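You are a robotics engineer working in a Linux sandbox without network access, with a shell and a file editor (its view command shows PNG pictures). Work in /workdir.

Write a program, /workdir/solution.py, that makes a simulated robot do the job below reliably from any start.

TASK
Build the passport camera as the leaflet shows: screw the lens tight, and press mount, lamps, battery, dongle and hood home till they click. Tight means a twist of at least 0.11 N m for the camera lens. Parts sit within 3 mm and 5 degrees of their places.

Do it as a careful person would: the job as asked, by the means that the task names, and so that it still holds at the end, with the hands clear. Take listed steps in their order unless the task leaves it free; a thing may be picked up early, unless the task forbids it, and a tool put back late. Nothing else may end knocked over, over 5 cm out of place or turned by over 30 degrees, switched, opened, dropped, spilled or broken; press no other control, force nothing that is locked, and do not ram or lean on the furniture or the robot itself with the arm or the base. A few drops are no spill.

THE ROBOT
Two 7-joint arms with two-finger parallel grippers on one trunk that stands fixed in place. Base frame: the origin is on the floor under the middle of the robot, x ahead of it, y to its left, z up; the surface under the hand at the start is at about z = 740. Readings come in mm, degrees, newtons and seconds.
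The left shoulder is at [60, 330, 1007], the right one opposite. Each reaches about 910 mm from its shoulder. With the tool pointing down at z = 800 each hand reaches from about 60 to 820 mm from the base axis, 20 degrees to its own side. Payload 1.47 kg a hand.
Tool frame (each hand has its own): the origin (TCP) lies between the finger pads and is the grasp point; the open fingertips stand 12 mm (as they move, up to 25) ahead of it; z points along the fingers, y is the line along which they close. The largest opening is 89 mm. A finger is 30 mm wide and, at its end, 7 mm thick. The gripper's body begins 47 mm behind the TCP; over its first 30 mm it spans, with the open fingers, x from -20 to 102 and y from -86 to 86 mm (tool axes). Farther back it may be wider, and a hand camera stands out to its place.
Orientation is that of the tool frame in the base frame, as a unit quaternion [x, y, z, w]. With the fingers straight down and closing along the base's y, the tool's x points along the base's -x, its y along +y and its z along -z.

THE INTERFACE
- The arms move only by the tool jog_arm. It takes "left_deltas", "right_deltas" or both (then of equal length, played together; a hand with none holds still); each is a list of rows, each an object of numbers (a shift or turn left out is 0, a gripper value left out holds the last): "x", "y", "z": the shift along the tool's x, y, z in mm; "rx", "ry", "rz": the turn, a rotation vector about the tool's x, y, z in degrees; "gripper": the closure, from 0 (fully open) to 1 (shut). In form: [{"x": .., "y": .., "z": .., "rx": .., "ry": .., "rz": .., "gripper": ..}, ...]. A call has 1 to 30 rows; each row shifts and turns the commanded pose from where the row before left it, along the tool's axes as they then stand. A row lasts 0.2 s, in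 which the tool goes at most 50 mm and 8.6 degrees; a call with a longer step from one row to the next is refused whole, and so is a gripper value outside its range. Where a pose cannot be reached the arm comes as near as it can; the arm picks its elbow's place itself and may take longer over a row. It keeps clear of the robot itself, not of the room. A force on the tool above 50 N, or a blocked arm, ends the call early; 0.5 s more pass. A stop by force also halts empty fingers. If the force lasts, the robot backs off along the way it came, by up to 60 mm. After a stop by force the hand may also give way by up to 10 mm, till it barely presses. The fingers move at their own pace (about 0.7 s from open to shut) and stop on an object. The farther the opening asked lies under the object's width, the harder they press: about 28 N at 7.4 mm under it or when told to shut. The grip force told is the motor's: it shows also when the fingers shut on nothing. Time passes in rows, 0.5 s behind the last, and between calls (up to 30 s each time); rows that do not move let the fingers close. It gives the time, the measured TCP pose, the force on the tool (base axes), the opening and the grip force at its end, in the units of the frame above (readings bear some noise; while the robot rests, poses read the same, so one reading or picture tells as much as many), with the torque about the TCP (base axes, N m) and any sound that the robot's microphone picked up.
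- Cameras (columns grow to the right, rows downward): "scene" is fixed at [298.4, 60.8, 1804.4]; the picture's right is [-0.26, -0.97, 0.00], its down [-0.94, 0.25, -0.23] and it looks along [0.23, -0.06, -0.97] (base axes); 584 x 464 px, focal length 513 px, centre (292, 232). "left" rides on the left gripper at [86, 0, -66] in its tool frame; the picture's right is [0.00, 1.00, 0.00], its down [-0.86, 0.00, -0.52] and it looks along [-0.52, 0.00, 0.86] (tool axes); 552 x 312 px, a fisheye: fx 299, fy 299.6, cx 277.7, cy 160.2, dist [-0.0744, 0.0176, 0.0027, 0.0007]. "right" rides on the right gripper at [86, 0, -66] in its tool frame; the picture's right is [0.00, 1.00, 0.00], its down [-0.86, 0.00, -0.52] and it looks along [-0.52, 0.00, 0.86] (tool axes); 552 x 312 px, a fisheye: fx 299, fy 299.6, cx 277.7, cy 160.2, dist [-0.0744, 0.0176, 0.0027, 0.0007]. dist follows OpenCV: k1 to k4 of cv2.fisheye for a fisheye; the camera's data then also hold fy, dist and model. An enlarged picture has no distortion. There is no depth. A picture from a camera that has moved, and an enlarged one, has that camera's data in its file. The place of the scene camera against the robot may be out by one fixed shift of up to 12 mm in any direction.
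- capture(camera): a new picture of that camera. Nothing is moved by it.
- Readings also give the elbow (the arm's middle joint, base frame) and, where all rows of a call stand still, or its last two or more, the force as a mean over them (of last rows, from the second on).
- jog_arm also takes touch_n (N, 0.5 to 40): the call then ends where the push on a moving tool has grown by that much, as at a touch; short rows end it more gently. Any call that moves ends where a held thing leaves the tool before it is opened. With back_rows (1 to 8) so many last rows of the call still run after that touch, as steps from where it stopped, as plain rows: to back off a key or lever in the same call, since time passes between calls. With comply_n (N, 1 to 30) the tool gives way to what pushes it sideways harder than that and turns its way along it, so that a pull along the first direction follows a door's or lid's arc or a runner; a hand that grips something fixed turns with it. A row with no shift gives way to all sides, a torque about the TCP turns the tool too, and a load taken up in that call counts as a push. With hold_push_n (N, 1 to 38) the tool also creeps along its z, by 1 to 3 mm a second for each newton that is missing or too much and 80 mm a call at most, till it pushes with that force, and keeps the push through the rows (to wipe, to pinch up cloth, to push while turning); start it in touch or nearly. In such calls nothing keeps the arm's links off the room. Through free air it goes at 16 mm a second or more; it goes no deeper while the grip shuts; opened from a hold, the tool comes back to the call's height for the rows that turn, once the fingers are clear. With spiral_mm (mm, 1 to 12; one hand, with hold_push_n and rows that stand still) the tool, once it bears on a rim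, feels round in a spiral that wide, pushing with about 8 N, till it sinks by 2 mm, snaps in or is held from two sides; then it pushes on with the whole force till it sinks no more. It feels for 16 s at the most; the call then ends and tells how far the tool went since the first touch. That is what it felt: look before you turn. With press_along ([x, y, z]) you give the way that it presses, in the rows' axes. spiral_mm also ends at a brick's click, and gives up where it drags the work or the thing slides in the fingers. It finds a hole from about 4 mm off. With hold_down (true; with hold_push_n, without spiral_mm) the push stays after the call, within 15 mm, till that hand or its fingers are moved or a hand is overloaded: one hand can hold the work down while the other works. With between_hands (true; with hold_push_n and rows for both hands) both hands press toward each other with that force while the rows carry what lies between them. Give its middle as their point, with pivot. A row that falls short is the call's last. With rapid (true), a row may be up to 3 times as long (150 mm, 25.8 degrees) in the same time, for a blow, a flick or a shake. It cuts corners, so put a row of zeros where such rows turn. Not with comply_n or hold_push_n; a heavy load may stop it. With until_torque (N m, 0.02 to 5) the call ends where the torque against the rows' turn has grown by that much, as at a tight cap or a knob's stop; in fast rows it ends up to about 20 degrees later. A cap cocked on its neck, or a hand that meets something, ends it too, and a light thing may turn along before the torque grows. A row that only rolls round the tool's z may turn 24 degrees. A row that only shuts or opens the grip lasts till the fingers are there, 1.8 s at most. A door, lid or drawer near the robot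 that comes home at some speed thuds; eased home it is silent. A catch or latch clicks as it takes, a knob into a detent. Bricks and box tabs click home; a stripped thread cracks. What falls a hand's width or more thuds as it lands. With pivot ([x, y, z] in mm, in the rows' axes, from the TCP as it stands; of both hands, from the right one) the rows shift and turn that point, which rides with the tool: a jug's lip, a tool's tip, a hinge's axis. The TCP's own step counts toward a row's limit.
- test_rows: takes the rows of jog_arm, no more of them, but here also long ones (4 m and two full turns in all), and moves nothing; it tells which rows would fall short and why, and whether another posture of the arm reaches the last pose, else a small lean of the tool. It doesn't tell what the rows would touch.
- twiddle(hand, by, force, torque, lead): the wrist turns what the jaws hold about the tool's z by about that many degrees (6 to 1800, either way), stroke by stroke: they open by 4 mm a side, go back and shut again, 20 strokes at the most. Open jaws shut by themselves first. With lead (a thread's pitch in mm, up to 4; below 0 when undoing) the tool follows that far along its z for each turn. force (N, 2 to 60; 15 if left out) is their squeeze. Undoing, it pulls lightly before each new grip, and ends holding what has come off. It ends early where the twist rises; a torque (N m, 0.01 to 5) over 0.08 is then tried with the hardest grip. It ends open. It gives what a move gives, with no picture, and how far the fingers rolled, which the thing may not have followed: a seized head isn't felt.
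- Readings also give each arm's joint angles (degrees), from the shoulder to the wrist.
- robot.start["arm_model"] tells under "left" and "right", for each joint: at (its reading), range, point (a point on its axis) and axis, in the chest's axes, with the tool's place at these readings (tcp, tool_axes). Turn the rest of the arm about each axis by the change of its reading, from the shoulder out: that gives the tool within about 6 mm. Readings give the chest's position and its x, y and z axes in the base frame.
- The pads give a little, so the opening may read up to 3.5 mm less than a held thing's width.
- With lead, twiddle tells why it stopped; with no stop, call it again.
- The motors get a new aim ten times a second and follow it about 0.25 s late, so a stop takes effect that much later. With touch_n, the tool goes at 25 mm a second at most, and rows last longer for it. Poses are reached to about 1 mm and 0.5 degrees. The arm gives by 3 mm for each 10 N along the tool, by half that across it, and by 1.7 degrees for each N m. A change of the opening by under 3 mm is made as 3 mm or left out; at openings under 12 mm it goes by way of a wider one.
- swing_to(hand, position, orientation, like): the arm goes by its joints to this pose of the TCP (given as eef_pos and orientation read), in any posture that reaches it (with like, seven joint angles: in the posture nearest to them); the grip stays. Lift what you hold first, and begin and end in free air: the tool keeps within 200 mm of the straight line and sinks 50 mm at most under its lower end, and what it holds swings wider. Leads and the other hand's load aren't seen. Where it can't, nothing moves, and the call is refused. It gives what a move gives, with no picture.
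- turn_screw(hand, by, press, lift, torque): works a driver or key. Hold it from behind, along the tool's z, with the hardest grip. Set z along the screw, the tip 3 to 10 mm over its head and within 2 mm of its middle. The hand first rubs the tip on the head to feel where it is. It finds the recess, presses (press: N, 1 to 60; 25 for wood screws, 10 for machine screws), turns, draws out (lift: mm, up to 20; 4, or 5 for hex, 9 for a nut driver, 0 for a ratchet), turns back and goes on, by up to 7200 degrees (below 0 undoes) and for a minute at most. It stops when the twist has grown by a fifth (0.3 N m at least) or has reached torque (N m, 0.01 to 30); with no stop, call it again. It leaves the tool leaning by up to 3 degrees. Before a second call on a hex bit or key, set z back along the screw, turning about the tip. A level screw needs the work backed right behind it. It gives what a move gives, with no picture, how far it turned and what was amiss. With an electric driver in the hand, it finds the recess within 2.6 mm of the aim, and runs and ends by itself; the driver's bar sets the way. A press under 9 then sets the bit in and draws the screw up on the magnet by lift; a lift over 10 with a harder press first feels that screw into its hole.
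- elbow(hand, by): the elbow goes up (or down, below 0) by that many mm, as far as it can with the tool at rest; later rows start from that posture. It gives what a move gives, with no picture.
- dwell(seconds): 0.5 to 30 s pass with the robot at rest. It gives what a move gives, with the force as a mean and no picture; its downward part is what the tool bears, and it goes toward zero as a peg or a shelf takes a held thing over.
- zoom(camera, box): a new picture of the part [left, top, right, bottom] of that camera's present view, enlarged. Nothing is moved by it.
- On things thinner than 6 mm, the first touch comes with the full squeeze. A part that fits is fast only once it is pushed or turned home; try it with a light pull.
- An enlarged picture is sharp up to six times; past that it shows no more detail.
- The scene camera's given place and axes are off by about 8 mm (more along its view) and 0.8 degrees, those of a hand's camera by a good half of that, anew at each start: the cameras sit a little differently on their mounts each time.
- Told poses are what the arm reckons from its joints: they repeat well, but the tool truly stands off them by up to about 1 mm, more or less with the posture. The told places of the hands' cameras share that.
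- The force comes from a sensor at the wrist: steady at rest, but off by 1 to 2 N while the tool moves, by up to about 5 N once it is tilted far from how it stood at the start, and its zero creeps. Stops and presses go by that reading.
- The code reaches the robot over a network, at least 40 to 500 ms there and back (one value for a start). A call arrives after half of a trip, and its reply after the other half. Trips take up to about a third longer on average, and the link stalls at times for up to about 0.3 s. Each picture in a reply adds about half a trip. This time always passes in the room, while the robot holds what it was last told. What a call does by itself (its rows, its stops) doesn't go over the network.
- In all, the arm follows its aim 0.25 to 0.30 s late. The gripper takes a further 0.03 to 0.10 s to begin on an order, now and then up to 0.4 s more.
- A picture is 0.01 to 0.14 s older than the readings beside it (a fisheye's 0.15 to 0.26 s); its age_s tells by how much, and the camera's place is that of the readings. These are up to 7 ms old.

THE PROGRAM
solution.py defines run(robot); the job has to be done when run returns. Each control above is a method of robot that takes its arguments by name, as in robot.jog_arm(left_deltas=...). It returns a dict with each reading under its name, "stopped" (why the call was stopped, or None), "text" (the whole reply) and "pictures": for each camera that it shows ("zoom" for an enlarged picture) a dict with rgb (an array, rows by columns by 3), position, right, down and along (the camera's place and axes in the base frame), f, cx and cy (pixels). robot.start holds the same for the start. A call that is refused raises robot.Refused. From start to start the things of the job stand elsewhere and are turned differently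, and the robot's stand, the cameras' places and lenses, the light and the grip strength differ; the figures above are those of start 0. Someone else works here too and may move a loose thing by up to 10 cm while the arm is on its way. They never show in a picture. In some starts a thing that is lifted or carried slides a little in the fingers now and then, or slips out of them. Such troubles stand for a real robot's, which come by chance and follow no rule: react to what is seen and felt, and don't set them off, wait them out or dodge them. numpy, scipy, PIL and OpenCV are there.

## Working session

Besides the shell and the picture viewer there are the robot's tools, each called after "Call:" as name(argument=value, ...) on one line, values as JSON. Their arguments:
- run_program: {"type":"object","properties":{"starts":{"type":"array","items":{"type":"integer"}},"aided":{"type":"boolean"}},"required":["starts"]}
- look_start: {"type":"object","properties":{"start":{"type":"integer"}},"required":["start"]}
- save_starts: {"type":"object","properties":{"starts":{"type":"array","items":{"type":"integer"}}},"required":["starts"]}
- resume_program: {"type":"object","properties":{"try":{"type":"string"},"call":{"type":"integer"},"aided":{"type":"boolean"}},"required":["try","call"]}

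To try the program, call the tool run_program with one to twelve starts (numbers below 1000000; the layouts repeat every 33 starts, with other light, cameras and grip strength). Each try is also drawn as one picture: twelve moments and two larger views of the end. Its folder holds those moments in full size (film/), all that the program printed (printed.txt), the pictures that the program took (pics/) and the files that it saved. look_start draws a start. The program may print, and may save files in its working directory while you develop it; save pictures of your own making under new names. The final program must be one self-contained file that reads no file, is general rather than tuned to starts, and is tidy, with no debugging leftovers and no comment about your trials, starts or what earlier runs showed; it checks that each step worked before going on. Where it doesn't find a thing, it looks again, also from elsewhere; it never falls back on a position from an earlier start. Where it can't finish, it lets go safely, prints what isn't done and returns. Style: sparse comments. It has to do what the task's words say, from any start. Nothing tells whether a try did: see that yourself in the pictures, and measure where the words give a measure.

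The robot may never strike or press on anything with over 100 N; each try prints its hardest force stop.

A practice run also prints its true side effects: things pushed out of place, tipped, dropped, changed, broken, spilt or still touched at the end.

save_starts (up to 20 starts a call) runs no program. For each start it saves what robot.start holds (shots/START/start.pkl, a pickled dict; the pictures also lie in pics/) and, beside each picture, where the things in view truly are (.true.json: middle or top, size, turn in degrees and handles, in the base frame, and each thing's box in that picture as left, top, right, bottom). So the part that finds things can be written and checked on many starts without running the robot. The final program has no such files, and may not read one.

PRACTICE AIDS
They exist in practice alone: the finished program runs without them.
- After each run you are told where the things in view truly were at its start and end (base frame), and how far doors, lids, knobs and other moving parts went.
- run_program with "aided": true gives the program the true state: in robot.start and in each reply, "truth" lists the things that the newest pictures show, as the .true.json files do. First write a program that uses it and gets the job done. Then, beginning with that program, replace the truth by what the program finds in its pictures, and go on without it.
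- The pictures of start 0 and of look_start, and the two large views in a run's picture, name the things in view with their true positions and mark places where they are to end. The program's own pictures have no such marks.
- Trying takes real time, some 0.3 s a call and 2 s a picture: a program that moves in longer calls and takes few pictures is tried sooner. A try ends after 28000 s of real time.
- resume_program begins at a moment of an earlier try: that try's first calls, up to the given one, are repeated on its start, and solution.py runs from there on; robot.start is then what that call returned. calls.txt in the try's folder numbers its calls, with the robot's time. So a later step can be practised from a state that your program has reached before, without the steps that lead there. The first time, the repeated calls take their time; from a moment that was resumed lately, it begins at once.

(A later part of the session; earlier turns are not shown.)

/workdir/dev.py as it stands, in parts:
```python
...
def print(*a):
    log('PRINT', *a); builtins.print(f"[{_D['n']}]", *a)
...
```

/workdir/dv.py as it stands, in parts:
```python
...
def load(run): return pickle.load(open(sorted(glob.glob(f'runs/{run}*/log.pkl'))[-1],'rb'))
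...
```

```bash
cd /workdir && cat seg.sh; ./seg.sh runs/025_start1 278 310 200; echo ------; ./seg.sh runs/025_start5 355 385 220; grep -h -i "above 50\|force on the tool" runs/025_*/log.txt | cut -c1-300
```

```text
#!/bin/bash
# seg.sh RUN FROMCALL TOCALL [width]
awk -v a=$2 -v b=$3 '{if (match($0,/#[0-9]+ /)) n=substr($0,RSTART+1,RLENGTH-2)+0} n>=a && n<=b' runs/$1/log.txt | grep -v "capture\|zoom\|fit housing\|g89 =>\|park(\|prepare\|empty_h\|survey()" | sed 's/  */ /g; s/jog_arm //; s/hold_push_n/P/; s/touch_n/T/' | cut -c1-${4:-170}
------
  #383 753s R jog_arm 5r hold_push_n=28 => <605.0,-82.5,833.9 y15 p1> w0.0 F[0.2, -0.1, -0.1] heard: snap |  4 : the force on the tool passed its limit at 50 N (the readings are from after the stop)
  #333 639s R jog_arm 5r hold_push_n=24 => <673.3,-152.6,834.2 y45 p1> w0.0 F[-0.5, 0.1, 1.5] heard: snap |  4 : the force on the tool passed its limit at 50 N (the readings are from after the stop)
  #420 869s L jog_arm 5r hold_push_n=24 => <447.4,75.7,835.0 y-60 p0> w0.0 F[-1.5, 0.6, 1.3] heard: snap |  5 : the force on the tool passed its limit at 50 N (the readings are from after the stop)awk: fatal: cannot open file `runs/runs/025_start1/log.txt' for reading: No such file or directory
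awk: fatal: cannot open file `runs/runs/025_start5/log.txt' for reading: No such file or directory
```

```bash
cd /workdir && ./seg.sh 025_start1 278 312 220; echo ------; ./seg.sh 025_start5 355 385 240; echo -----; ./seg.sh 025_start1 366 386 200
```

```text
 #279 535s R 2r => <571.3,31.3,821.9 y30 p0> w0.0 F[0.9, 0.0, -0.2] 
 #280 537s R 11r T=4.00 => <571.8,31.4,811.7 y30 p-0> w0.0 F[0.8, -0.4, 0.7] 11 : TOUCH
 #281 539s R 5r P=5 => <571.8,31.6,811.6 y30 p0> w0.0 F[-0.2, -0.8, 5.0] 
 #282 541s R 5r P=10 => <571.9,31.6,811.5 y30 p0> w0.0 F[-1.3, -1.5, 10.3] 
 #283 542s R 5r P=18 => <571.6,31.4,811.4 y30 p1> w0.0 F[-0.6, -1.9, 18.8] 
 #284 544s R 5r P=24 => <571.4,31.3,811.3 y30 p1> w0.0 F[-1.1, -2.0, 24.8] 
 #285 546s R 5r P=28 => <571.3,31.0,810.4 y30 p2> w0.0 F[-3.1, -3.0, 30.2] heard: snap
 #286 547s R 5r P=2 => <571.2,30.7,810.6 y30 p0> w0.0 F[0.9, 0.7, 2.8] 
 #287 549s R 5r => <570.2,30.2,833.6 y30 p0> w0.0 F[0.8, 0.0, -0.2] 
 -> 0 
 ==== DONE pod TRUE [572.0, 31.0, 777.0] yaw71.0 tilt0 z[766.0, 787.0] want [571.1 31.3 766. ] TRUE [636.0, 12.0, 760.0] yaw-80.0 tilt0 z[740.0, 781.0]
 ==== INSTALL battery [88. 30. 26.] after call 287
 take( battery<828.2,-259.3,740.0 yaw150.0 z1.000> (88.00 30.00 26))
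 choose -> (Plan(9.1 r <826.6,-262.2,778.1 y60 p38> w34 o48 -> <440.0,-40.0,740.0 yaw150.0 z1.000>) False) 
 #288 555s R 23r g48 => <826.6,-262.5,829.1 y60 p38> w47.5 F[0.4, 0.1, 0.5] 
 examine( R battery<828.2,-259.3,740.0 yaw150.0 z1.000>)
 -> False battery<828.0,-259.2,739.2 yaw162.9 z1.000>TRUE [828.0, -261.0, 751.0] yaw-17.0 tilt0 z[740.0, 762.0]
 choose -> (None False) 
 choose -> (None False) 
 drag( battery<828.0,-259.2,739.2 yaw162.9 z1.000>)
 #290 559s R 9r g0 => <825.0,-261.1,804.7 y30 p38> w0.0 F[0.5, -0.3, -0.2] 
 #291 562s R 21r T=4.00 => <825.2,-261.2,789.4 y30 p38> w0.0 F[0.8, -0.4, 0.9] 11 : TOUCH
 !! MOVED camera battery [829.0, -261.0, 751.0] yaw-17.0 -> [829.0, -302.0, 751.0] yaw-17.0 tilt0
 #292 565s R 12r P=4 => <825.0,-301.9,789.4 y30 p38> w0.0 F[1.1, -0.3, 3.5] 
 #293 567s R 5r => <824.7,-301.0,821.1 y30 p38> w0.0 F[0.6, -0.3, -0.1] 
 SETBACK in take: there was no room to take the battery
 PRINT Looking again: there was no room to take the battery
 #294 568s R 5r => <824.8,-301.1,846.1 y30 p38> w0.0 F[1.0, -0.1, 0.1] 
 -> None housing <635.7,13.2,740.0 yaw-80.4 z1.000> loose hoo(466,326):1.08 don(734,-347):1.01 bat(828,-300):0.38 len(427,182):0.27 clutter 186 cpu3.7
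 ==== INSTALL battery [88. 30. 26.] after call 309
 take( battery<827.7,-299.6,740.0 yaw150.0 z1.000> (88.00 30.00 26))
 choose -> (Plan(7.8 r <827.1,-300.6,778.3 y60 p30> w34 o48 -> <680.0,-68.6,766.0 yaw99.6 z1.000>) True) 
 #310 601s R 28r g48 => <827.1,-301.0,828.8 y60 p30> w48.9 F[0.6, -0.3, 0.1] 
 examine( R battery<827.7,-299.6,740.0 yaw150.0 z1.000>)
 -> False battery<827.9,-299.9,739.4 yaw162.7 z1.000>TRUE [828.0, -301.0, 751.0] yaw-17.0 tilt0 z[740.0, 762.0]
 choose -> (Plan(7.1 r <828.2,-300.1,775.3 y-17 p22> w52 o66 -> <680.0,-68.6,766.0 yaw-80.4 z1.000>) True) 
 #312 604s R 2r => <827.1,-300.7,840.2 y60 p30> w48.9 F[0.6, -0.1, -0.1] 
------
 #355 719s R 5r P=10 => <439.2,-0.3,814.9 y15 p0> w0.0 F[-0.7, -1.9, 11.2] 
 #356 720s R 5r P=18 => <439.0,-0.3,814.8 y15 p0> w0.0 F[-2.8, -4.1, 20.0] 
 #357 722s R 5r P=24 => <438.7,-0.4,811.6 y15 p1> w0.0 F[-1.2, -1.4, 24.5] heard: snap
 #358 724s R 5r P=2 => <437.3,-1.7,811.5 y15 p-0> w0.0 F[1.0, 0.4, 2.7] 
 #359 726s R 5r => <436.5,-2.2,835.5 y15 p-0> w0.0 F[0.1, -1.0, 0.2] 
 -> 0 
 ==== DONE battery TRUE [439.0, 1.0, 777.0] yaw173.0 tilt0 z[766.0, 788.0] want [439. 0.2 766. ] TRUE [530.0, 20.0, 760.0] yaw173.0 tilt0 z[740.0, 781.0]
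 ==== INSTALL dongle [ 88. -45. 26.] after call 359
 take( dongle<571.2,-156.3,746.0 yaw-120.0 z0.000> (88.00 -45.00 26))
 choose -> (Plan(7.3 l <537.3,-136.7,769.9 y-30 p45> w18.6 o33 -> <448.5,74.6,766.0 yaw172.7 z1.000>) True) 
 #360 731s R 24r => <330.1,-530.7,961.1 y-30 p0> w0.0 F[-0.1, -0.6, 0.5] 
 #361 738s L 29r g33 => <538.1,-136.3,817.2 y-30 p45> w32.8 F[-0.8, 0.1, 0.2] J[ 29 36 14 103 -106 15 108] 
 #362 739s L 2r g33 => <537.1,-136.7,819.3 y-30 p45> w32.8 F[-0.8, 0.3, 0.2] J[ 29 36 14 103 -105 14 108] 
 examine( L dongle<571.2,-156.3,746.0 yaw-120.0 z0.000>)
 -> False dongle<573.8,-152.5,746.1 yaw-110.2 z0.000>TRUE [553.0, -144.0, 746.0] yaw-110.0 tilt90 z[740.0, 752.0] cpu1.6
 choose -> (Plan(5.9 l <533.8,-137.7,768.9 y-20 p52> w18.6 o33 -> <448.5,74.6,766.0 yaw172.7 z1.000>) True) 
 #364 743s L 6r g33 => <533.6,-137.1,819.6 y-20 p52> w32.8 F[-0.9, 0.3, 0.3] J[ 34 35 14 106 -114 27 126] 
 #365 747s L 14r T=5 => <534.6,-137.6,769.0 y-20 p52> w32.8 F[-1.0, 0.0, 0.3] J[ 35 42 14 103 -121 30 133] 
 #366 748s L 1r g11 => <534.7,-137.6,769.0 y-20 p52> w18.9 F[-1.0, 0.0, 0.3] J[ 35 42 14 103 -121 30 133] 
 -> (Plan(5.9 l <533.8,-137.7,768.9 y-20 p52> w18.6 o33 -> <448.5,74.6,766.0 yaw172.7 z1.000>) True) cpu1.7
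 insert( L <448.5,74.6,766.0 yaw172.7 z1.000> (88.00 -45.00 26))
 #367 754s L 24r => <520.9,280.2,1000.9 y-20 p52> w18.9 F[-0.9, 0.0, 0.0] J[ 48 -19 -56 136 -132 -14 103] 
 #368 swing_to position=(520.00 280.00 1000.00) REFUSED
 #369 758s L 27r => <463.1,103.4,1001.8 y-80 p-18> w18.9 F[-0.9, 0.0, -0.1] J[ 48 45 -29 54 -174 -95 125] left hand out of reach, approached as far as the arm can: row 15 (row 15: joint 5, 6 at its end (1 is at the shoulder); short by 11.0 
 SETBACK in insert: the left hand did not get there
 PRINT Looking again: the left hand did not get there
 put_aside( L)
 set_down( L <396.0,192.4,745.0 yaw-150.0 z0.073>)
 #370 760s L 10r => <519.8,279.9,998.4 y-80 p-18> w18.9 F[-0.7, 0.0, 0.1] J[ 40 44 -52 66 -165 -86 95] 
 #371 swing_to position=(520.00 280.00 1000.00) REFUSED
 #372 766s L 21r => <376.3,226.6,800.3 y-60 p48> w18.9 F[-1.0, 0.0, 0.2] J[ 90 -49 -116 149 -149 -10 54] 
 #373 768s L 6r T=5 => <376.6,226.4,780.9 y-60 p48> w18.9 F[-0.7, 0.2, 0.4] J[ 92 -53 -120 148 -151 -8 53] 
 #374 770s L 10r T=4.00 => <376.3,227.7,770.8 y-60 p48> w18.9 F[-0.9, 0.3, 0.6] J[ 93 -55 -122 148 -152 -7 52] 10 : TOUCH
 #375 771s L 1r g33 => <376.3,227.7,770.8 y-60 p48> w33.1 F[-0.9, 0.2, 0.3] J[ 93 -55 -122 148 -152 -7 52] 
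 #376 773s L 5r => <376.3,227.5,805.6 y-60 p48> w33.1 F[-0.9, 0.1, 0.0] J[ 90 -48 -116 150 -147 -11 53] 
 #377 777s L 16r => <520.1,280.2,1000.1 y-60 p48> w33.1 F[-1.1, 0.0, 0.1] J[ 112 -25 -121 107 -147 -50 86] 
 #378 781s L swing_to position=(520.00 280.00 1000.00) => <520.6,279.8,1000.1 y0 p0> w33.1 F[-0.5, -0.2, 0.5] J[ 14 -2 -8 114 0 68 6] 
-----
 #366 720s R 5r P=5 => <581.3,-86.4,811.1 y10 p52> w18.9 F[-1.5, -1.1, 5.1] J[ 35 23 -9 122 -144 19 158] 
 #367 721s R 5r P=4 => <581.2,-86.6,811.0 y10 p52> w18.9 F[-0.6, 0.2, 5.1] J[ 34 23 -8 122 -144 19 159] 
 #368 728s R 30r P=4 => <581.2,-86.5,810.6 y10 p52> w18.9 F[1.0, 1.0, 4.1] J[ 34 23 -8 122 -144 19 159] 
 #369 730s R 5r P=8 => <581.1,-86.6,809.9 y10 p52> w18.9 F[-1.2, -0.2, 8.5] J[ 34 23 -7 122 -144 20 159] 
 #370 731s R 5r P=14 => <580.7,-86.5,808.4 y10 p53> w18.9 F[-2.9, -1.5, 13.7] J[ 34 24 -7 123 -144 21 159] 
 #371 733s R 5r P=20 => <580.4,-86.6,807.4 y10 p53> w18.9 F[-5.2, -1.9, 20.5] J[ 33 24 -7 123 -145 22 160] 
 #372 735s R 5r P=2 => <581.2,-86.7,807.9 y10 p52> w18.9 F[3.4, 1.4, 1.8] J[ 33 24 -7 122 -144 20 159] 
 #373 736s R 1r g26 => <579.8,-87.2,806.8 y10 p52> w25.9 F[0.7, -0.4, 0.3] J[ 33 24 -7 122 -143 20 158] 
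 #374 738s R 6r => <580.4,-87.3,853.5 y10 p52> w25.9 F[0.6, -0.3, 0.2] J[ 35 18 -10 123 -136 15 148] 
 press( dongle (88.00 -45.00 26))
 #375 741s R 12r g0 => <606.6,-82.7,859.1 y15 p0> w0.0 F[0.6, -0.1, 0.4] 
 #377 742s R 2r => <605.8,-81.9,848.7 y15 p0> w0.0 F[0.6, -0.1, 0.2] 
 #378 745s R 14r T=4.00 => <606.4,-81.8,838.4 y15 p0> w0.0 F[0.7, -0.1, 0.6] 11 : TOUCH
 #379 747s R 5r P=5 => <606.3,-81.8,838.4 y15 p0> w0.0 F[0.7, -0.5, 5.3] 
 #380 748s R 5r P=10 => <606.3,-81.9,838.4 y15 p0> w0.0 F[-1.6, -0.6, 10.9] 
 #381 750s R 5r P=18 => <605.4,-81.8,838.3 y15 p1> w0.0 F[-1.6, -1.3, 18.5] 
 #382 752s R 5r P=24 => <605.3,-82.3,837.5 y15 p1> w0.0 F[-2.9, -1.4, 24.7] 
 #383 753s R 5r P=28 => <605.0,-82.5,833.9 y15 p1> w0.0 F[0.2, -0.1, -0.1] heard: snap | 4 : the force on the tool passed its limit at 50 N (the readings are from after the stop)
 #384 755s R 5r P=2 => <605.1,-82.3,833.8 y15 p1> w0.0 F[0.5, 0.0, 2.6] 
 #385 756s R 5r => <604.8,-82.1,857.4 y15 p1> w0.0 F[0.3, -0.4, 0.1] 
 -> 0 
 ==== DONE dongle TRUE [606.0, -83.0, 788.0] yaw100.0 tilt1 z[766.0, 810.0] want [606.3 -82.3 766. ] TRUE [636.0, 12.0, 760.0] yaw-80.0 tilt0 z[740.0, 781.0]
 ==== INSTALL lens [-30. 0. 39.] after call 385
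 take( lens<427.0,182.1,740.0 yaw0.0 z1.000> (-30.00 0.00 38.60))
 choose -> (Plan(2.5 l <427.0,182.1,779.8 y-15 p0> w42 o56 -> <630.8,41.6,778.6 yaw-0.0 z1.000>) True) 
 #386 762s R 23r => <330.5,-531.4,960.1 y-30 p-0> w0.0 F[0.9, 0.0, 0.3] 
```

```bash
cd /workdir && sed -n '285,343p' src/p4*; sed -n '1,182p' src/p5*
```

```text
                aside = norm((point - view.camera.p)[:2]) / 2000
                yield Thing(kind, pose, score - 0.5 * sprawling - aside)

    def doubt(self, thing):
        """What speaks against a sighting: pods look like any glint, and some places have let the hand down."""
        letdowns = len(thing.alike(self.letdowns, 25))
        return 0.5 * (thing.kind == "pod") + 0.25 * (letdowns + bool(toppled(thing.kind, thing.pose.R)))

    def find_parts(self, views):
        wanted = [kind for step in self.steps_left() for kind, _ in step]
        seen = [thing for kind in set(wanted) for view in views for thing in self.sightings(view, kind)]
        seen += [Thing("hood", *match(view, "hood", [seat], 10)) for seat in self.next_seats("hood")
                 for view in views if shown(view, seat(POINTS["hood"]))[2].all()]
        votes = [sum(max(other.score + 0.1, 0) for other in thing.alike(seen, 15) if other is not thing) for thing in seen]
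        for thing, vote in zip(seen, votes):
            thing.score += 0.3 * min(vote, 1.2)
        self.loose = []
        for thing in sorted(seen, key=lambda t: self.doubt(t) - t.score):
            apart = all(norm((thing.middle - t.middle)[:2]) > 0.42 * (max(PARTS[t.kind].widths) + 22) for t in self.loose)
            if apart and thing.score > -0.1 and thing.kind in wanted:
                wanted.remove(thing.kind)
                self.loose.append(thing)

    def find_clutter(self, views):
        grid = plan_grid(TABLE + 5)[30:-20, 10:-10]
        known = self.pieces(self.assembly() + self.loose) + self.leaflet
        bare, covered = np.zeros((2, *grid.shape[:2]))
        for view in views:
            _, pixels, seen = shown(view, grid, known)
            weight = seen / norm(grid - view.camera.p) ** 6
            table = view.colours(1)["table"][pixels]
            bare, covered = bare + weight * table, covered + weight * (1 - table)
        covered = cv2.morphologyEx(np.uint8(covered > 1.5 * bare), cv2.MORPH_OPEN, np.ones((2, 2)))
        spots = grid[::3, ::3][covered[::3, ::3] > 0]
        spots = spots[gaps(spots * [1, 1, 0], footprints(known)).min(1) > 7]
        boards = [t.middle for t in self.loose if t.kind == "board"]
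        self.clutter = np.reshape([[x, y, 1, 0, 0, 0, 4, TABLE + (RAILS - 0.5 if any(norm(b - [x, y, z]) < 150 for b in boards) else 15)]
                                   for x, y, z in spots], (-1, 8))

    def update(self, views):
        self.find_housing(views)
        self.find_leaflet(views)
        self.find_parts(views)
        self.find_clutter(views)


def squared(kind, R, way):
    """The part's axes R, turned so that the side that faces most nearly this way faces it squarely."""
    side = way @ R
    side = R @ (side * (FLAT if is_round(kind) and abs(side[2]) < 0.7 else np.abs(side) == np.abs(side).max()))
    side /= norm(side)
    return rot(*np.degrees(np.cross(side, way)) / np.sinc(np.arccos(min(side @ way, 1)) / np.pi)) @ R


def centred(grip, thing):
    """The thing's pose in the tool once the fingers have squared it and brought it between them."""
    hold, middle = grip.inv() @ thing.pose, PARTS[thing.kind].middle
    R = squared(thing.kind, hold.R, np.array([0.0, 1.0, 0.0]))
    return Pose(hold([0, 0, middle]) * [1, 0, 1] - R[:, 2] * middle, R)


# ---------------------------------------------------------------- planning

PITCHES = (0, 7, -7, 14, -14, 22, -22, 30, -30, 38, -38, 45, -45, 52, -52)
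LOOK_RISE = 50.0
Plan = namedtuple("Plan", "cost arm grip width opening goal")


@lru_cache(None)
def hand_points(opening):
    """Points on the hand, each with the room that it needs."""
    t, h = tip(opening), opening / 2
    points = [(x, h + y, t - z, 0) for x in (-15, -7.5, 0, 7.5, 15) for y in (0, 7) for z in (0, 8)]
    points += [(x, h + y, t - z, 0.5) for x, y in ((15, 7), (-15, 7), (8, 14), (-8, 14)) for z in (10, 20, 32)]
    points += [(x, y, z, 5) for x in (-20, 20) for y, z in
               ((h + 20, t - 45), (h / 2 + 42, -38), (h * 0.7 + 56, -48), (h * 0.7 + 56, -68))]
    points += [(x, y, z, 8) for x, z in ((26, -47), (-26, -47), (38, -100), (-38, -100), (38, -150), (-38, -150))
               for y in (0, 26, 52)]
    points += [(x, y, z, 9) for x, z in ((-58, -88), (-58, -130), (75, -66), (88, -66), (102, -68), (112, -85), (112, -105))
               for y in (0, 16)]
    points += [(x, y, z, 10) for r, depth in ((55, -195), (100, -250)) for x, y, z in ring(r, depth, n=12) if y > -1]
    return np.unique(np.vstack([points, np.multiply(points, [1, -1, 1, 1])]), axis=0)


def room(pose, points, boxes):
    """The room left between these points of the tool and the table, and each of the boxes near them."""
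    placed = pose(points[:, :3])
    return np.append((gaps(placed, boxes) - points[:, 3:]).min(0), (placed[:, 2] - points[:, 3]).min() - TABLE)


def near(boxes, point, distance=170):
    """The boxes that a hand at this point could meet."""
    return boxes[gaps(np.array([[*point[:2], 0]]), boxes)[0] < np.where(boxes[:, 7] < TABLE + 16, 0.5, 1) * distance]


def spare_reach(arm, pose):
    wrist = pose.p - 246.8 * pose.R[:, 2] - arm.shoulder
    along = wrist @ pose.R[:, 2]
    return 649 - np.hypot(along, np.sqrt(max(wrist @ wrist - along ** 2, 0)) - 76)


def twist(arm, pose):
    """How far the last joint stands from its middle, roughly."""
    return wrap(yaw_pitch(pose.R)[0] - bearing(pose.p - arm.shoulder))


def strain(arm, pose, opening, boxes, rise):
    """How awkward a pose is; infinite where the hand cannot take it or rise from it."""
    pitch, turn = abs(yaw_pitch(pose.R)[1]), abs(twist(arm, pose))
    spare = min(spare_reach(arm, pose), spare_reach(arm, pose.moved(rise * UP)))
    if spare < 5 or turn > 140 - 0.7 * pitch:
        return np.inf
    left = room(pose, hand_points(round(opening)), boxes)
    if left.min() < 0.3:
        return np.inf
    crowding = min(np.exp(-left / 3).sum(), 1.5 * np.exp(-left.min() / 3))
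    return (turn / 110) ** 2 + 4 * np.exp((5 - spare) / 12) + 2 * crowding + pitch / 30


def tool_over(point, yaw, pitch, width, offset):
    """The pose with the fingertips' lowest edge at this point's height, their middle by offset up the slope from it."""
    R = pointing(yaw, pitch)
    anchor = R @ [-offset * np.sign(pitch), 0, tip(width)]
    lowest = R @ [-15 * np.sign(pitch), 0, tip(width)]
    return Pose(point - [anchor[0], anchor[1], lowest[2]], R)


def sides(thing):
    """The yaws of the tool at which the fingers meet two sides of the thing, each with the width."""
    part, R = PARTS[thing.kind], thing.pose.R
    if is_round(thing.kind):
        found = [(yaw, part.widths[0]) for yaw in (range(0, 180, 15) if abs(R[2, 2]) > 0.9 else [bearing(R[:, 2])])]
    else:
        found = [(bearing(R[:, i]) + 90, part.widths[i]) for i in (0, 1) if abs(R[2, i]) < 0.6]
    return [(yaw + flip, width) for yaw, width in found for flip in (0, 180)]


def grips(thing):
    """The usual ways to take a thing: pose of the tool, width, and a cost."""
    part = PARTS[thing.kind]
    for (yaw, width), pitch, (rank, low) in product(sides(thing), PITCHES, enumerate(part.lows)):
        if abs(pitch) <= (part.lean + 20 if thing.kind == "board" else 60):
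            offset = min(abs(pitch) * 15 / 35, 15)
            if thing.kind == "filter":
                # So low a ring slips out under the pads unless it lies near their lowest corner.
                offset, low = 10, max(low - 5 * np.sin(np.radians(abs(pitch))), 1.2)
            point = np.append(thing.middle[:2], thing.bottom + low)
            yield tool_over(point, yaw, pitch, width, offset), width, rank + width / 25


def rescue_grips(thing):
    """Ways to take a thing that lies badly: shallow, near an edge of the pads, or by its ends."""
    ways, axis, length = sides(thing), thing.pose.R[:, 2], POINTS[thing.kind][:, 2].max()
    if abs(axis[2]) < 0.3 and abs(length - 2 * PARTS[thing.kind].middle) < 2:
        ways += [(bearing(axis) + turn, length) for turn in (90, -90)]
    for (yaw, width), pitch, offset, depth in product(ways, PITCHES, (0, 5, -5, 10, -10), (7, 4.5, 2, -0.5)):
        R = pointing(yaw, pitch)
        yield Pose(thing.middle - R @ [offset, 0, tip(width) - depth], R), width, width / 25 + abs(offset) / 8 + (7 - depth) ** 2 / 10


def openings(width):
    return min(width + 14, OPEN), min(width + 7, OPEN)


def reachable_grips(arms, thing, world, ways=grips):
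    boxes = near(world.obstacles(thing), thing.middle)
    for arm, (grip, width, cost) in product(arms, list(ways(thing))):
        for rank, opening in enumerate(openings(width)):
            extra = strain(arm, grip, opening, boxes, LOOK_RISE)
            if extra < np.inf and room(grip, hand_points(round(width)), boxes).min() > 0:
                yield Plan(cost + rank + extra + arm.reluctance(grip), arm, grip, width, opening, None)
                break


def carried(hold, slack=0):
    """The tool's pitches that bring a face of the held thing down, to within slack; each with the thing's axes at yaw 0."""
    upright = np.degrees(np.arctan2(hold.R[0, 2], -hold.R[2, 2]))
    for flat in wrap(upright + np.arange(0, 360, 90)):
        for pitch in {flat, np.clip(flat, -30, 48)}:
            if abs(pitch) < 59 and abs(pitch - flat) <= slack:
                yield pitch, pointing(0, pitch) @ hold.R


def cheapest(options):
    return min(options, key=lambda plan: plan.cost, default=None)


def plan_seating(arms, thing, seat, world):
    """The best way to take the thing straight to its seat, or None."""
    part = PARTS[thing.kind]
    boxes = near(world.obstacles(thing), seat.p)
    known, best = {}, None
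    for plan in sorted(reachable_grips(arms, thing, world), key=lambda plan: plan.cost):
        if best and plan.cost > best.cost:
            break
        hold = centred(plan.grip, thing)
        for pitch, R in carried(hold):
            if R[2, 2] < 0.9 or abs(pitch) > part.lean + 0.1:
                continue
            fitting = bearing(seat.R[:, 0]) - bearing(R[:, 0])
            for yaw in range(0, 360, 15) if is_round(thing.kind) else (fitting, fitting + 180):
                goal = Pose(seat.p, rot(z=yaw) @ R)
                tool = (goal @ hold.inv()).moved(part.drop * UP)
                key = (plan.arm.hand, round(yaw), round(pitch), round(tool.p[2]), plan.width)
                if key not in known:
                    known[key] = strain(plan.arm, tool, openings(plan.width)[1], boxes, part.rim + 14)
                cost = plan.cost + known[key] + abs(twist(plan.arm, tool) - twist(plan.arm, plan.grip)) / 200
                if cost < (best.cost if best else np.inf):
                    best = plan._replace(cost=cost, goal=goal)
    return best


def free_spots(world, thing, towards, count=5):
    """Bare places on the table, well apart, near this point."""
    spots = np.mgrid[380:680:20, -400:401:20, TABLE:TABLE + 1].reshape(3, -1).T
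    gap = gaps(spots, world.obstacles(thing)).min(1)
    cost = norm(spots - towards) / 100 + np.maximum(110 - gap, 0) / 12 + 100 * (gap < 45)
    chosen = []
    for spot in spots[np.argsort(cost)]:
        if all(norm(spot - other) > 90 for other in chosen):
            chosen.append(spot)
            if len(chosen) == count:
                break
    return chosen


def way_out(world, thing):
    """The shift along the ground that brings the thing farthest from what stands round it."""
    boxes = world.obstacles(thing)
    boxes, start = boxes[boxes[:, 7] > thing.bottom + 3], thing.middle * FLAT
    return max(ring(40, 0, n=16), key=lambda way: np.minimum(gaps(start + np.outer([0.3, 0.6, 1], way), boxes).min(1), 70).sum())


def settings_down(plan, thing, spot, boxes, R):
    """The ways to set the gripped thing down on a spot, with its axes R at any yaw, each with a cost."""
    hold = centred(plan.grip, thing)
    for yaw in range(0, 360, 30):
        goal = standing(thing.kind, rot(z=yaw) @ R, spot, TABLE)
        tool = (goal @ hold.inv()).moved((PARTS[thing.kind].drop * (thing.kind == "board") + 0.5) * UP)
        cost = strain(plan.arm, tool, plan.width + 14, boxes, 30)
        if cost < np.inf:
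```

```bash
cd /workdir && grep -n -i "refus" runs/025_start5/calls.txt runs/025_start5/printed.txt runs/024_start12/calls.txt runs/024_start12/printed.txt | cut -c1-400; grep -h -c "REFUSED" runs/02*/log.txt runs/019*/log.txt | xargs; ./seg.sh 025_start5 378 420 240
```

```text
0 1 0 0 0 0 0 0 0 0 0 0 1 0 0 0 0 1 0 0 0 0 0 0 2 0 0 0 0
 #378 781s L swing_to position=(520.00 280.00 1000.00) => <520.6,279.8,1000.1 y0 p0> w33.1 F[-0.5, -0.2, 0.5] J[ 14 -2 -8 114 0 68 6] 
 -> None housing <530.0,20.4,740.0 yaw172.4 z1.000> loose don(381,220):1.17 len(604,379):0.87 hoo(877,247):0.72 clutter 914 cpu3.0
 ==== INSTALL dongle [ 88. -45. 26.] after call 392
 take( dongle<396.5,192.8,746.0 yaw-150.0 z0.000> (88.00 -45.00 26))
 choose -> (Plan(6.5 l <375.2,229.7,768.8 y-60 p52> w18.6 o33 -> <448.7,76.7,766.0 yaw172.4 z1.000>) True) 
 #393 810s L 22r g33 => <374.9,228.8,818.6 y-60 p52> w32.4 F[-0.6, 0.1, 0.3] J[ 69 -53 -92 176 10 -3 -96] 
 examine( L dongle<396.5,192.8,746.0 yaw-150.0 z0.000>)
 -> False dongle<396.1,192.7,746.1 yaw-150.0 z0.000>TRUE [385.0, 213.0, 746.0] yaw-150.0 tilt90 z[740.0, 752.0] cpu1.5
 choose -> (Plan(5.5 l <374.7,229.6,769.0 y-60 p52> w18.6 o33 -> <448.7,76.7,766.0 yaw172.4 z1.000>) True) 
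 #395 814s L 3r g33 => <374.9,228.8,818.7 y-60 p52> w32.4 F[-0.8, 0.1, 0.3] J[ 69 -53 -92 176 10 -3 -96] 
 #396 817s L 14r T=5 => <375.1,228.7,768.6 y-60 p52> w32.4 F[-0.8, 0.0, 0.2] J[ 83 -59 -111 173 8 -12 -105] 
 #397 818s L 1r g11 => <375.0,228.7,768.7 y-60 p52> w18.9 F[-0.9, 0.0, 0.3] J[ 83 -59 -111 173 8 -12 -105] 
 -> (Plan(5.5 l <374.7,229.6,769.0 y-60 p52> w18.6 o33 -> <448.7,76.7,766.0 yaw172.4 z1.000>) True) cpu1.6
 insert( L <448.7,76.7,766.0 yaw172.4 z1.000> (88.00 -45.00 26))
 #398 822s L 17r => <521.1,278.8,999.7 y-60 p52> w18.9 F[-1.1, 0.0, 0.1] J[ 67 -43 -70 142 13 31 -76] 
 #399 825s L swing_to position=(520.00 280.00 1000.00) => <520.4,279.7,1000.2 y-0 p0> w18.9 F[-0.6, 0.1, 0.2] J[ 8 -2 -1 114 0 68 6] 
 #400 831s L 25r => <445.5,54.3,833.5 y-98 p-38> w18.9 F[-0.7, -0.3, 0.2] 
 sight( L (88.00 -45.00 26))
 fit dongle moved [-0. -0.2 -0.4] turn [-0. 0. 0.] share 0.31
 fit dongle moved [-0. 0. -0.5] turn [-0. -0. 0.] share 0.33
 fit dongle moved [-0.1 -2. 0.2] turn [-0. -0. 0.] share 0.42
 -> <448.9,76.0,765.8 yaw172.7 z1.000> hold <8.1,0.0,47.0 y90 p-0> at <448.6,76.5,791.4 yaw172.3 z1.000> TRUE [449.0, 77.0, 814.0] yaw172.0 tilt0 z[792.0, 836.0] housing <530.5,20.2,740.0 yaw172.7 z1.000> TRUE [530.0, 20.0, 760.0] yaw173.0 
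 #402 832s L 2r => <445.9,53.9,824.2 y-98 p-38> w18.9 F[-0.7, 0.1, 0.1] 
 #403 834s L 14r T=4.00 => <445.7,53.2,816.5 y-98 p-38> w18.9 F[-0.8, -0.3, 0.3] 7 : TOUCH
 #404 836s L 5r P=5 => <445.6,53.3,815.4 y-98 p-38> w18.9 F[-2.6, -1.4, 4.4] 
 #405 838s L 5r P=4 => <445.5,53.2,815.4 y-98 p-38> w18.9 F[-1.2, -1.1, 3.9] 
 #406 845s L 30r P=4 => <445.9,53.1,814.7 y-97 p-38> w18.9 F[-1.0, -1.2, 3.9] 
 #407 847s L 5r P=8 => <445.9,53.0,814.1 y-97 p-38> w18.9 F[-1.7, -1.0, 9.2] 
 #408 848s L 5r P=14 => <445.7,52.9,813.0 y-97 p-38> w18.9 F[-2.0, 0.3, 13.6] 
 #409 850s L 5r P=20 => <445.8,52.6,811.8 y-97 p-38> w18.9 F[-2.9, 0.5, 20.1] 
 #410 852s L 5r P=2 => <445.9,53.1,812.2 y-97 p-38> w18.9 F[0.7, -2.3, 2.5] 
 #411 853s L 1r g26 => <444.7,54.5,811.3 y-97 p-38> w26.0 F[-0.7, 0.0, 0.3] 
 #412 855s L 5r => <444.8,54.2,853.4 y-97 p-38> w26.0 F[-0.8, 0.0, 0.1] 
 press( dongle (88.00 -45.00 26))
 #413 858s L 12r g0 => <448.7,76.5,859.4 y-60 p-0> w0.0 F[-1.1, -0.1, 0.0] 
 #415 860s L 2r => <448.1,75.2,848.4 y-60 p-0> w0.0 F[-0.7, 0.0, 0.2] 
 #416 862s L 13r T=4.00 => <448.9,74.8,839.4 y-60 p-0> w0.0 F[-0.8, -0.1, 0.8] 8 : TOUCH
 #417 864s L 5r P=5 => <448.7,74.8,839.4 y-60 p0> w0.0 F[-0.3, 0.3, 5.0] 
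 #418 866s L 5r P=10 => <448.6,74.8,839.3 y-60 p0> w0.0 F[-1.6, 0.4, 10.2] 
 #419 867s L 5r P=18 => <449.0,75.0,839.1 y-60 p0> w0.0 F[-3.0, 2.2, 19.0] 
 #420 869s L 5r P=24 => <447.4,75.7,835.0 y-60 p0> w0.0 F[-1.5, 0.6, 1.3] heard: snap | 5 : the force on the tool passed its limit at 50 N (the readings are from after the stop)
```

```bash
cd /workdir && sed -n '360,372p' runs/025_start5/calls.txt | cut -c1-200; cat > solution.py <<'EOF'
import numpy as np
from scipy.spatial.transform import Rotation
def pointing(yaw, pitch=0.0):
    (cy, cp), (sy, sp) = np.cos(np.radians([yaw, pitch])), np.sin(np.radians([yaw, pitch]))
    return np.array([[cy * cp, sy, cy * sp], [sy * cp, -cy, sy * sp], [sp, 0, -cp]])
POSTURE = [5.0, -10.0, 0.0, 120.0, 0.0, 60.0, 5.0]
def run(robot):
    print(robot.start['left_joint angles'], robot.start['left_eef_pos'])
    for p, R in [([520,280,1000], pointing(0)), ([520,280,1080], pointing(0)), ([520,280,1000], pointing(-20,52)), ([520,280,1000], pointing(0,30)), ([520,280,1000], pointing(60)), ([520,280,1000], pointing(-60)), ([450,400,1000], pointing(0)), ([600,330,950], pointing(0)), ([520,280,900], pointing(0))]:
        try:
            r = robot.swing_to(hand='left', position=p, orientation=Rotation.from_matrix(R).as_quat().tolist(), like=POSTURE)
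            print('OK', p, r['left_joint angles']); break
        except robot.Refused as e:
            print('REF', p, e)
EOF
```

```text
360 731.3 s jog_arm
361 737.9 s jog_arm
362 739.3 s jog_arm
363 739.5 s zoom
364 743.1 s jog_arm
365 746.7 s jog_arm
366 747.9 s jog_arm
367 753.5 s jog_arm
368 757.5 s jog_arm
369 760.3 s jog_arm
370 765.5 s jog_arm
371 767.5 s jog_arm
372 770.1 s jog_arm
```

Call:
resume_program(try="025_start5", call=367)

```text
start 5: the program ran to its end; ended at 755 s after 9 calls; force stops 0; side effects: pc dongle is still touched; picture: runs/026_start5/film.png
truly, at the start (base frame, mm): camera housing middle [530.0, 20.0, 760.0], turned 173.0 degrees; sensor board middle [757.0, 196.0, 756.0], turned -88.0 degrees; lens filter middle [719.0, -176.0, 745.0], turned -110.0 degrees; lens mount middle [677.0, 211.0, 747.0], turned 124.0 degrees; camera lens middle [603.0, 379.0, 762.0], turned -113.0 degrees; lens hood middle [875.0, 248.0, 752.0], turned 51.0 degrees; iris emitter middle [764.0, -53.0, 750.0], turned 177.0 degrees; flash pod middle [769.0, -449.0, 750.0], turned -143.0 degrees; flash pod middle [698.0, -490.0, 750.0], turned 71.0 degrees; flash pod middle [737.0, -390.0, 750.0], turned 166.0 degrees; iris emitter middle [669.0, -394.0, 750.0], turned 128.0 degrees; flash pod middle [508.0, -330.0, 750.0], turned 40.0 degrees; flash pod middle [473.0, -246.0, 750.0], turned -10.0 degrees; flash pod middle [592.0, -412.0, 750.0], turned 81.0 degrees; camera battery middle [906.0, -301.0, 751.0], turned -151.0 degrees; signing dongle middle [553.0, -144.0, 746.0], turned -110.0 degrees
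truly, at the end (base frame, mm): camera housing middle [530.0, 20.0, 760.0], turned 173.0 degrees; sensor board middle [560.0, 16.0, 772.0], turned 173.0 degrees; lens filter middle [560.0, 16.0, 783.0], turned -95.0 degrees; lens mount middle [560.0, 16.0, 777.0], turned 173.0 degrees; camera lens middle [603.0, 379.0, 762.0], turned -113.0 degrees; lens hood middle [875.0, 248.0, 752.0], turned 51.0 degrees; iris emitter middle [620.0, 9.0, 777.0], turned -168.0 degrees; flash pod middle [607.0, 53.0, 777.0], turned -98.0 degrees; flash pod middle [568.0, 76.0, 777.0], turned 130.0 degrees; flash pod middle [597.0, -31.0, 777.0], turned -148.0 degrees; iris emitter middle [501.0, 24.0, 777.0], turned 174.0 degrees; flash pod middle [523.0, 64.0, 777.0], turned 70.0 degrees; flash pod middle [513.0, -21.0, 777.0], turned 6.0 degrees; flash pod middle [552.0, -43.0, 777.0], turned 125.0 degrees; camera battery middle [439.0, 1.0, 777.0], turned 173.0 degrees; signing dongle middle [539.0, 274.0, 978.0], turned -111.0 degrees
[47.8, -19.1, -56.3, 135.8, -131.9, -14.1, 103.0] [521.1, 280.2, 1001.1]
REF [520, 280, 1000] it found no way there; nothing moved
REF [520, 280, 1080] it found no way there; nothing moved
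REF [520, 280, 1000] it found no way there; nothing moved
REF [520, 280, 1000] it found no way there; nothing moved
REF [520, 280, 1000] it found no way there; nothing moved
REF [520, 280, 1000] it found no way there; nothing moved
REF [450, 400, 1000] it found no way there; nothing moved
REF [600, 330, 950] it found no way there; nothing moved
REF [520, 280, 900] it found no way there; nothing moved
```

```bash
cd /workdir && cat > solution.py <<'EOF'
import numpy as np
from scipy.spatial.transform import Rotation
def pointing(yaw, pitch=0.0):
    (cy, cp), (sy, sp) = np.cos(np.radians([yaw, pitch])), np.sin(np.radians([yaw, pitch]))
    return np.array([[cy * cp, sy, cy * sp], [sy * cp, -cy, sy * sp], [sp, 0, -cp]])
POSTURE = [5.0, -10.0, 0.0, 120.0, 0.0, 60.0, 5.0]
def wrap(a): return (a + 180) % 360 - 180
def run(robot):
    s = robot.start
    print(s['left_joint angles'], s['left_eef_pos'])
    J = np.array(s['left_joint angles']); J[4] = wrap(J[4] + 180); J[5] *= -1; J[6] = wrap(J[6] + 180)
    for p, q, like in [(s['left_eef_pos'], s['left_orientation'], J.tolist()), ([520,280,1000], Rotation.from_matrix(pointing(0)).as_quat().tolist(), POSTURE)]:
        try:
            r = robot.swing_to(hand='left', position=list(p), orientation=list(q), like=like)
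            print('OK', p, r['left_joint angles'], r['time_s'])
        except robot.Refused as e:
            print('REF', p, e)
EOF
python - <<'EOF'
import pickle
s=pickle.load(open('/workdir/shots/0/start.pkl','rb'))
print(s['arm_model']['left'])
EOF
```

```text
{'at': [31.23, -3.5, -0.85, 117.93, -0.04, 65.58, -149.51], 'range': [[-175.0, 175.0], [-116.0, 118.0], [-175.0, 175.0], [-3.0, 181.0], [-175.0, 175.0], [-95.0, 178.0], [-175.0, 175.0]], 'point': [[60.0, 330.0, 0.0], [60.0, 330.0, 0.0], [44.7, 339.3, 292.5], [89.9, 312.8, 295.7], [386.5, 138.8, 224.6], [386.5, 138.8, 224.6], [452.1, 100.3, 127.6]], 'axis': [[0.0, 0.0, -1.0], [0.5185, 0.8551, 0.0], [0.0523, -0.0317, -0.9981], [0.5058, 0.8627, -0.0009], [-0.7853, 0.4609, 0.4135], [0.5061, 0.8625, -0.0002], [0.0002, 0.0002, 1.0]], 'slides': [False, False, False, False, False, False, False], 'tcp': [452.0, 100.3, -22.2], 'tool_axes': [[-1.0, -0.0015, 0.0002], [-0.0015, 1.0, -0.0002], [-0.0002, -0.0002, -1.0]]}
```

Call:
resume_program(try="025_start5", call=367)

```text
start 5: the program ran to its end; ended at 754 s after 2 calls; force stops 0; side effects: pc dongle is still touched; picture: runs/027_start5/film.png
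truly, at the start (base frame, mm): camera housing middle [530.0, 20.0, 760.0], turned 173.0 degrees; sensor board middle [757.0, 196.0, 756.0], turned -88.0 degrees; lens filter middle [719.0, -176.0, 745.0], turned -110.0 degrees; lens mount middle [677.0, 211.0, 747.0], turned 124.0 degrees; camera lens middle [603.0, 379.0, 762.0], turned -113.0 degrees; lens hood middle [875.0, 248.0, 752.0], turned 51.0 degrees; iris emitter middle [764.0, -53.0, 750.0], turned 177.0 degrees; flash pod middle [769.0, -449.0, 750.0], turned -143.0 degrees; flash pod middle [698.0, -490.0, 750.0], turned 71.0 degrees; flash pod middle [737.0, -390.0, 750.0], turned 166.0 degrees; iris emitter middle [669.0, -394.0, 750.0], turned 128.0 degrees; flash pod middle [508.0, -330.0, 750.0], turned 40.0 degrees; flash pod middle [473.0, -246.0, 750.0], turned -10.0 degrees; flash pod middle [592.0, -412.0, 750.0], turned 81.0 degrees; camera battery middle [906.0, -301.0, 751.0], turned -151.0 degrees; signing dongle middle [553.0, -144.0, 746.0], turned -110.0 degrees
truly, at the end (base frame, mm): camera housing middle [530.0, 20.0, 760.0], turned 173.0 degrees; sensor board middle [560.0, 16.0, 772.0], turned 173.0 degrees; lens filter middle [560.0, 16.0, 783.0], turned -95.0 degrees; lens mount middle [560.0, 16.0, 777.0], turned 173.0 degrees; camera lens middle [603.0, 379.0, 762.0], turned -113.0 degrees; lens hood middle [875.0, 248.0, 752.0], turned 51.0 degrees; iris emitter middle [620.0, 9.0, 777.0], turned -168.0 degrees; flash pod middle [607.0, 53.0, 777.0], turned -98.0 degrees; flash pod middle [568.0, 76.0, 777.0], turned 130.0 degrees; flash pod middle [597.0, -31.0, 777.0], turned -148.0 degrees; iris emitter middle [501.0, 24.0, 777.0], turned 174.0 degrees; flash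 pod middle [523.0, 64.0, 777.0], turned 70.0 degrees; flash pod middle [513.0, -21.0, 777.0], turned 6.0 degrees; flash pod middle [552.0, -43.0, 777.0], turned 125.0 degrees; camera battery middle [439.0, 1.0, 777.0], turned 173.0 degrees; signing dongle middle [539.0, 274.0, 978.0], turned -111.0 degrees
[47.8, -19.1, -56.3, 135.8, -131.9, -14.1, 103.0] [521.1, 280.2, 1001.1]
REF [521.1, 280.2, 1001.1] it found no way there; nothing moved
REF [520, 280, 1000] it found no way there; nothing moved
```

```bash
cd /workdir && cat > solution.py <<'EOF'
import numpy as np
from scipy.spatial.transform import Rotation
def pointing(yaw, pitch=0.0):
    (cy, cp), (sy, sp) = np.cos(np.radians([yaw, pitch])), np.sin(np.radians([yaw, pitch]))
    return np.array([[cy * cp, sy, cy * sp], [sy * cp, -cy, sy * sp], [sp, 0, -cp]])
POSTURE = [5.0, -10.0, 0.0, 120.0, 0.0, 60.0, 5.0]
def wrap(a): return (a + 180) % 360 - 180
def run(robot):
    s = robot.start
    print(s['left_joint angles'], s['left_eef_pos'])
    Q = Rotation.from_matrix(pointing(0)).as_quat().tolist()
    def tr(p, q, like):
        try:
            r = robot.swing_to(hand='left', position=list(p), orientation=list(q), **({'like': like} if like else {}))
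            print('OK', p, like, r['left_joint angles'], r['time_s'], r['text'][-200:].replace('\n', '|')); return True
        except robot.Refused as e:
            print('REF', p, like, e)
    tr([520,280,1000], Q, None)
    tr([520,280,1000], Q, POSTURE)
    tr([520,280,1000], Q, POSTURE)
EOF
```

```text
(no output)
```

Call:
resume_program(try="025_start5", call=367)

```text
start 5: the program ran to its end; ended at 757 s after 3 calls; force stops 0; side effects: pc dongle is still touched; picture: runs/028_start5/film.png
truly, at the start (base frame, mm): camera housing middle [530.0, 20.0, 760.0], turned 173.0 degrees; sensor board middle [757.0, 196.0, 756.0], turned -88.0 degrees; lens filter middle [719.0, -176.0, 745.0], turned -110.0 degrees; lens mount middle [677.0, 211.0, 747.0], turned 124.0 degrees; camera lens middle [603.0, 379.0, 762.0], turned -113.0 degrees; lens hood middle [875.0, 248.0, 752.0], turned 51.0 degrees; iris emitter middle [764.0, -53.0, 750.0], turned 177.0 degrees; flash pod middle [769.0, -449.0, 750.0], turned -143.0 degrees; flash pod middle [698.0, -490.0, 750.0], turned 71.0 degrees; flash pod middle [737.0, -390.0, 750.0], turned 166.0 degrees; iris emitter middle [669.0, -394.0, 750.0], turned 128.0 degrees; flash pod middle [508.0, -330.0, 750.0], turned 40.0 degrees; flash pod middle [473.0, -246.0, 750.0], turned -10.0 degrees; flash pod middle [592.0, -412.0, 750.0], turned 81.0 degrees; camera battery middle [906.0, -301.0, 751.0], turned -151.0 degrees; signing dongle middle [553.0, -144.0, 746.0], turned -110.0 degrees
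truly, at the end (base frame, mm): camera housing middle [530.0, 20.0, 760.0], turned 173.0 degrees; sensor board middle [560.0, 16.0, 772.0], turned 173.0 degrees; lens filter middle [560.0, 16.0, 783.0], turned -95.0 degrees; lens mount middle [560.0, 16.0, 777.0], turned 173.0 degrees; camera lens middle [603.0, 379.0, 762.0], turned -113.0 degrees; lens hood middle [875.0, 248.0, 752.0], turned 51.0 degrees; iris emitter middle [620.0, 9.0, 777.0], turned -168.0 degrees; flash pod middle [607.0, 53.0, 777.0], turned -98.0 degrees; flash pod middle [568.0, 76.0, 777.0], turned 130.0 degrees; flash pod middle [597.0, -31.0, 777.0], turned -148.0 degrees; iris emitter middle [501.0, 24.0, 777.0], turned 174.0 degrees; flash pod middle [523.0, 64.0, 777.0], turned 70.0 degrees; flash pod middle [513.0, -21.0, 777.0], turned 6.0 degrees; flash pod middle [552.0, -43.0, 777.0], turned 125.0 degrees; camera battery middle [439.0, 1.0, 777.0], turned 173.0 degrees; signing dongle middle [515.0, 280.0, 970.0], turned -90.0 degrees
[47.8, -19.1, -56.3, 135.8, -131.9, -14.1, 103.0] [521.1, 280.2, 1001.1]
OK [520, 280, 1000] None [39.7, 40.2, -62.1, 74.8, -145.0, -84.7, 160.9] 756.1 nt angles: [-6.5, -29.5, -26.7, 142.8, -14.2, 64.2, 6.0]|right_elbow: [-46.0, -342.1, 1285.0]|chest position: [0.1, -0.0, 1007.0]|chest axes: [[1.0, -0.0001, 0.0], [0.0001, 1.0, 0.0], [0.0, 0.0, 1.0]]
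REF [520, 280, 1000] [5.0, -10.0, 0.0, 120.0, 0.0, 60.0, 5.0] it found no way there; nothing moved
REF [520, 280, 1000] [5.0, -10.0, 0.0, 120.0, 0.0, 60.0, 5.0] it found no way there; nothing moved
```

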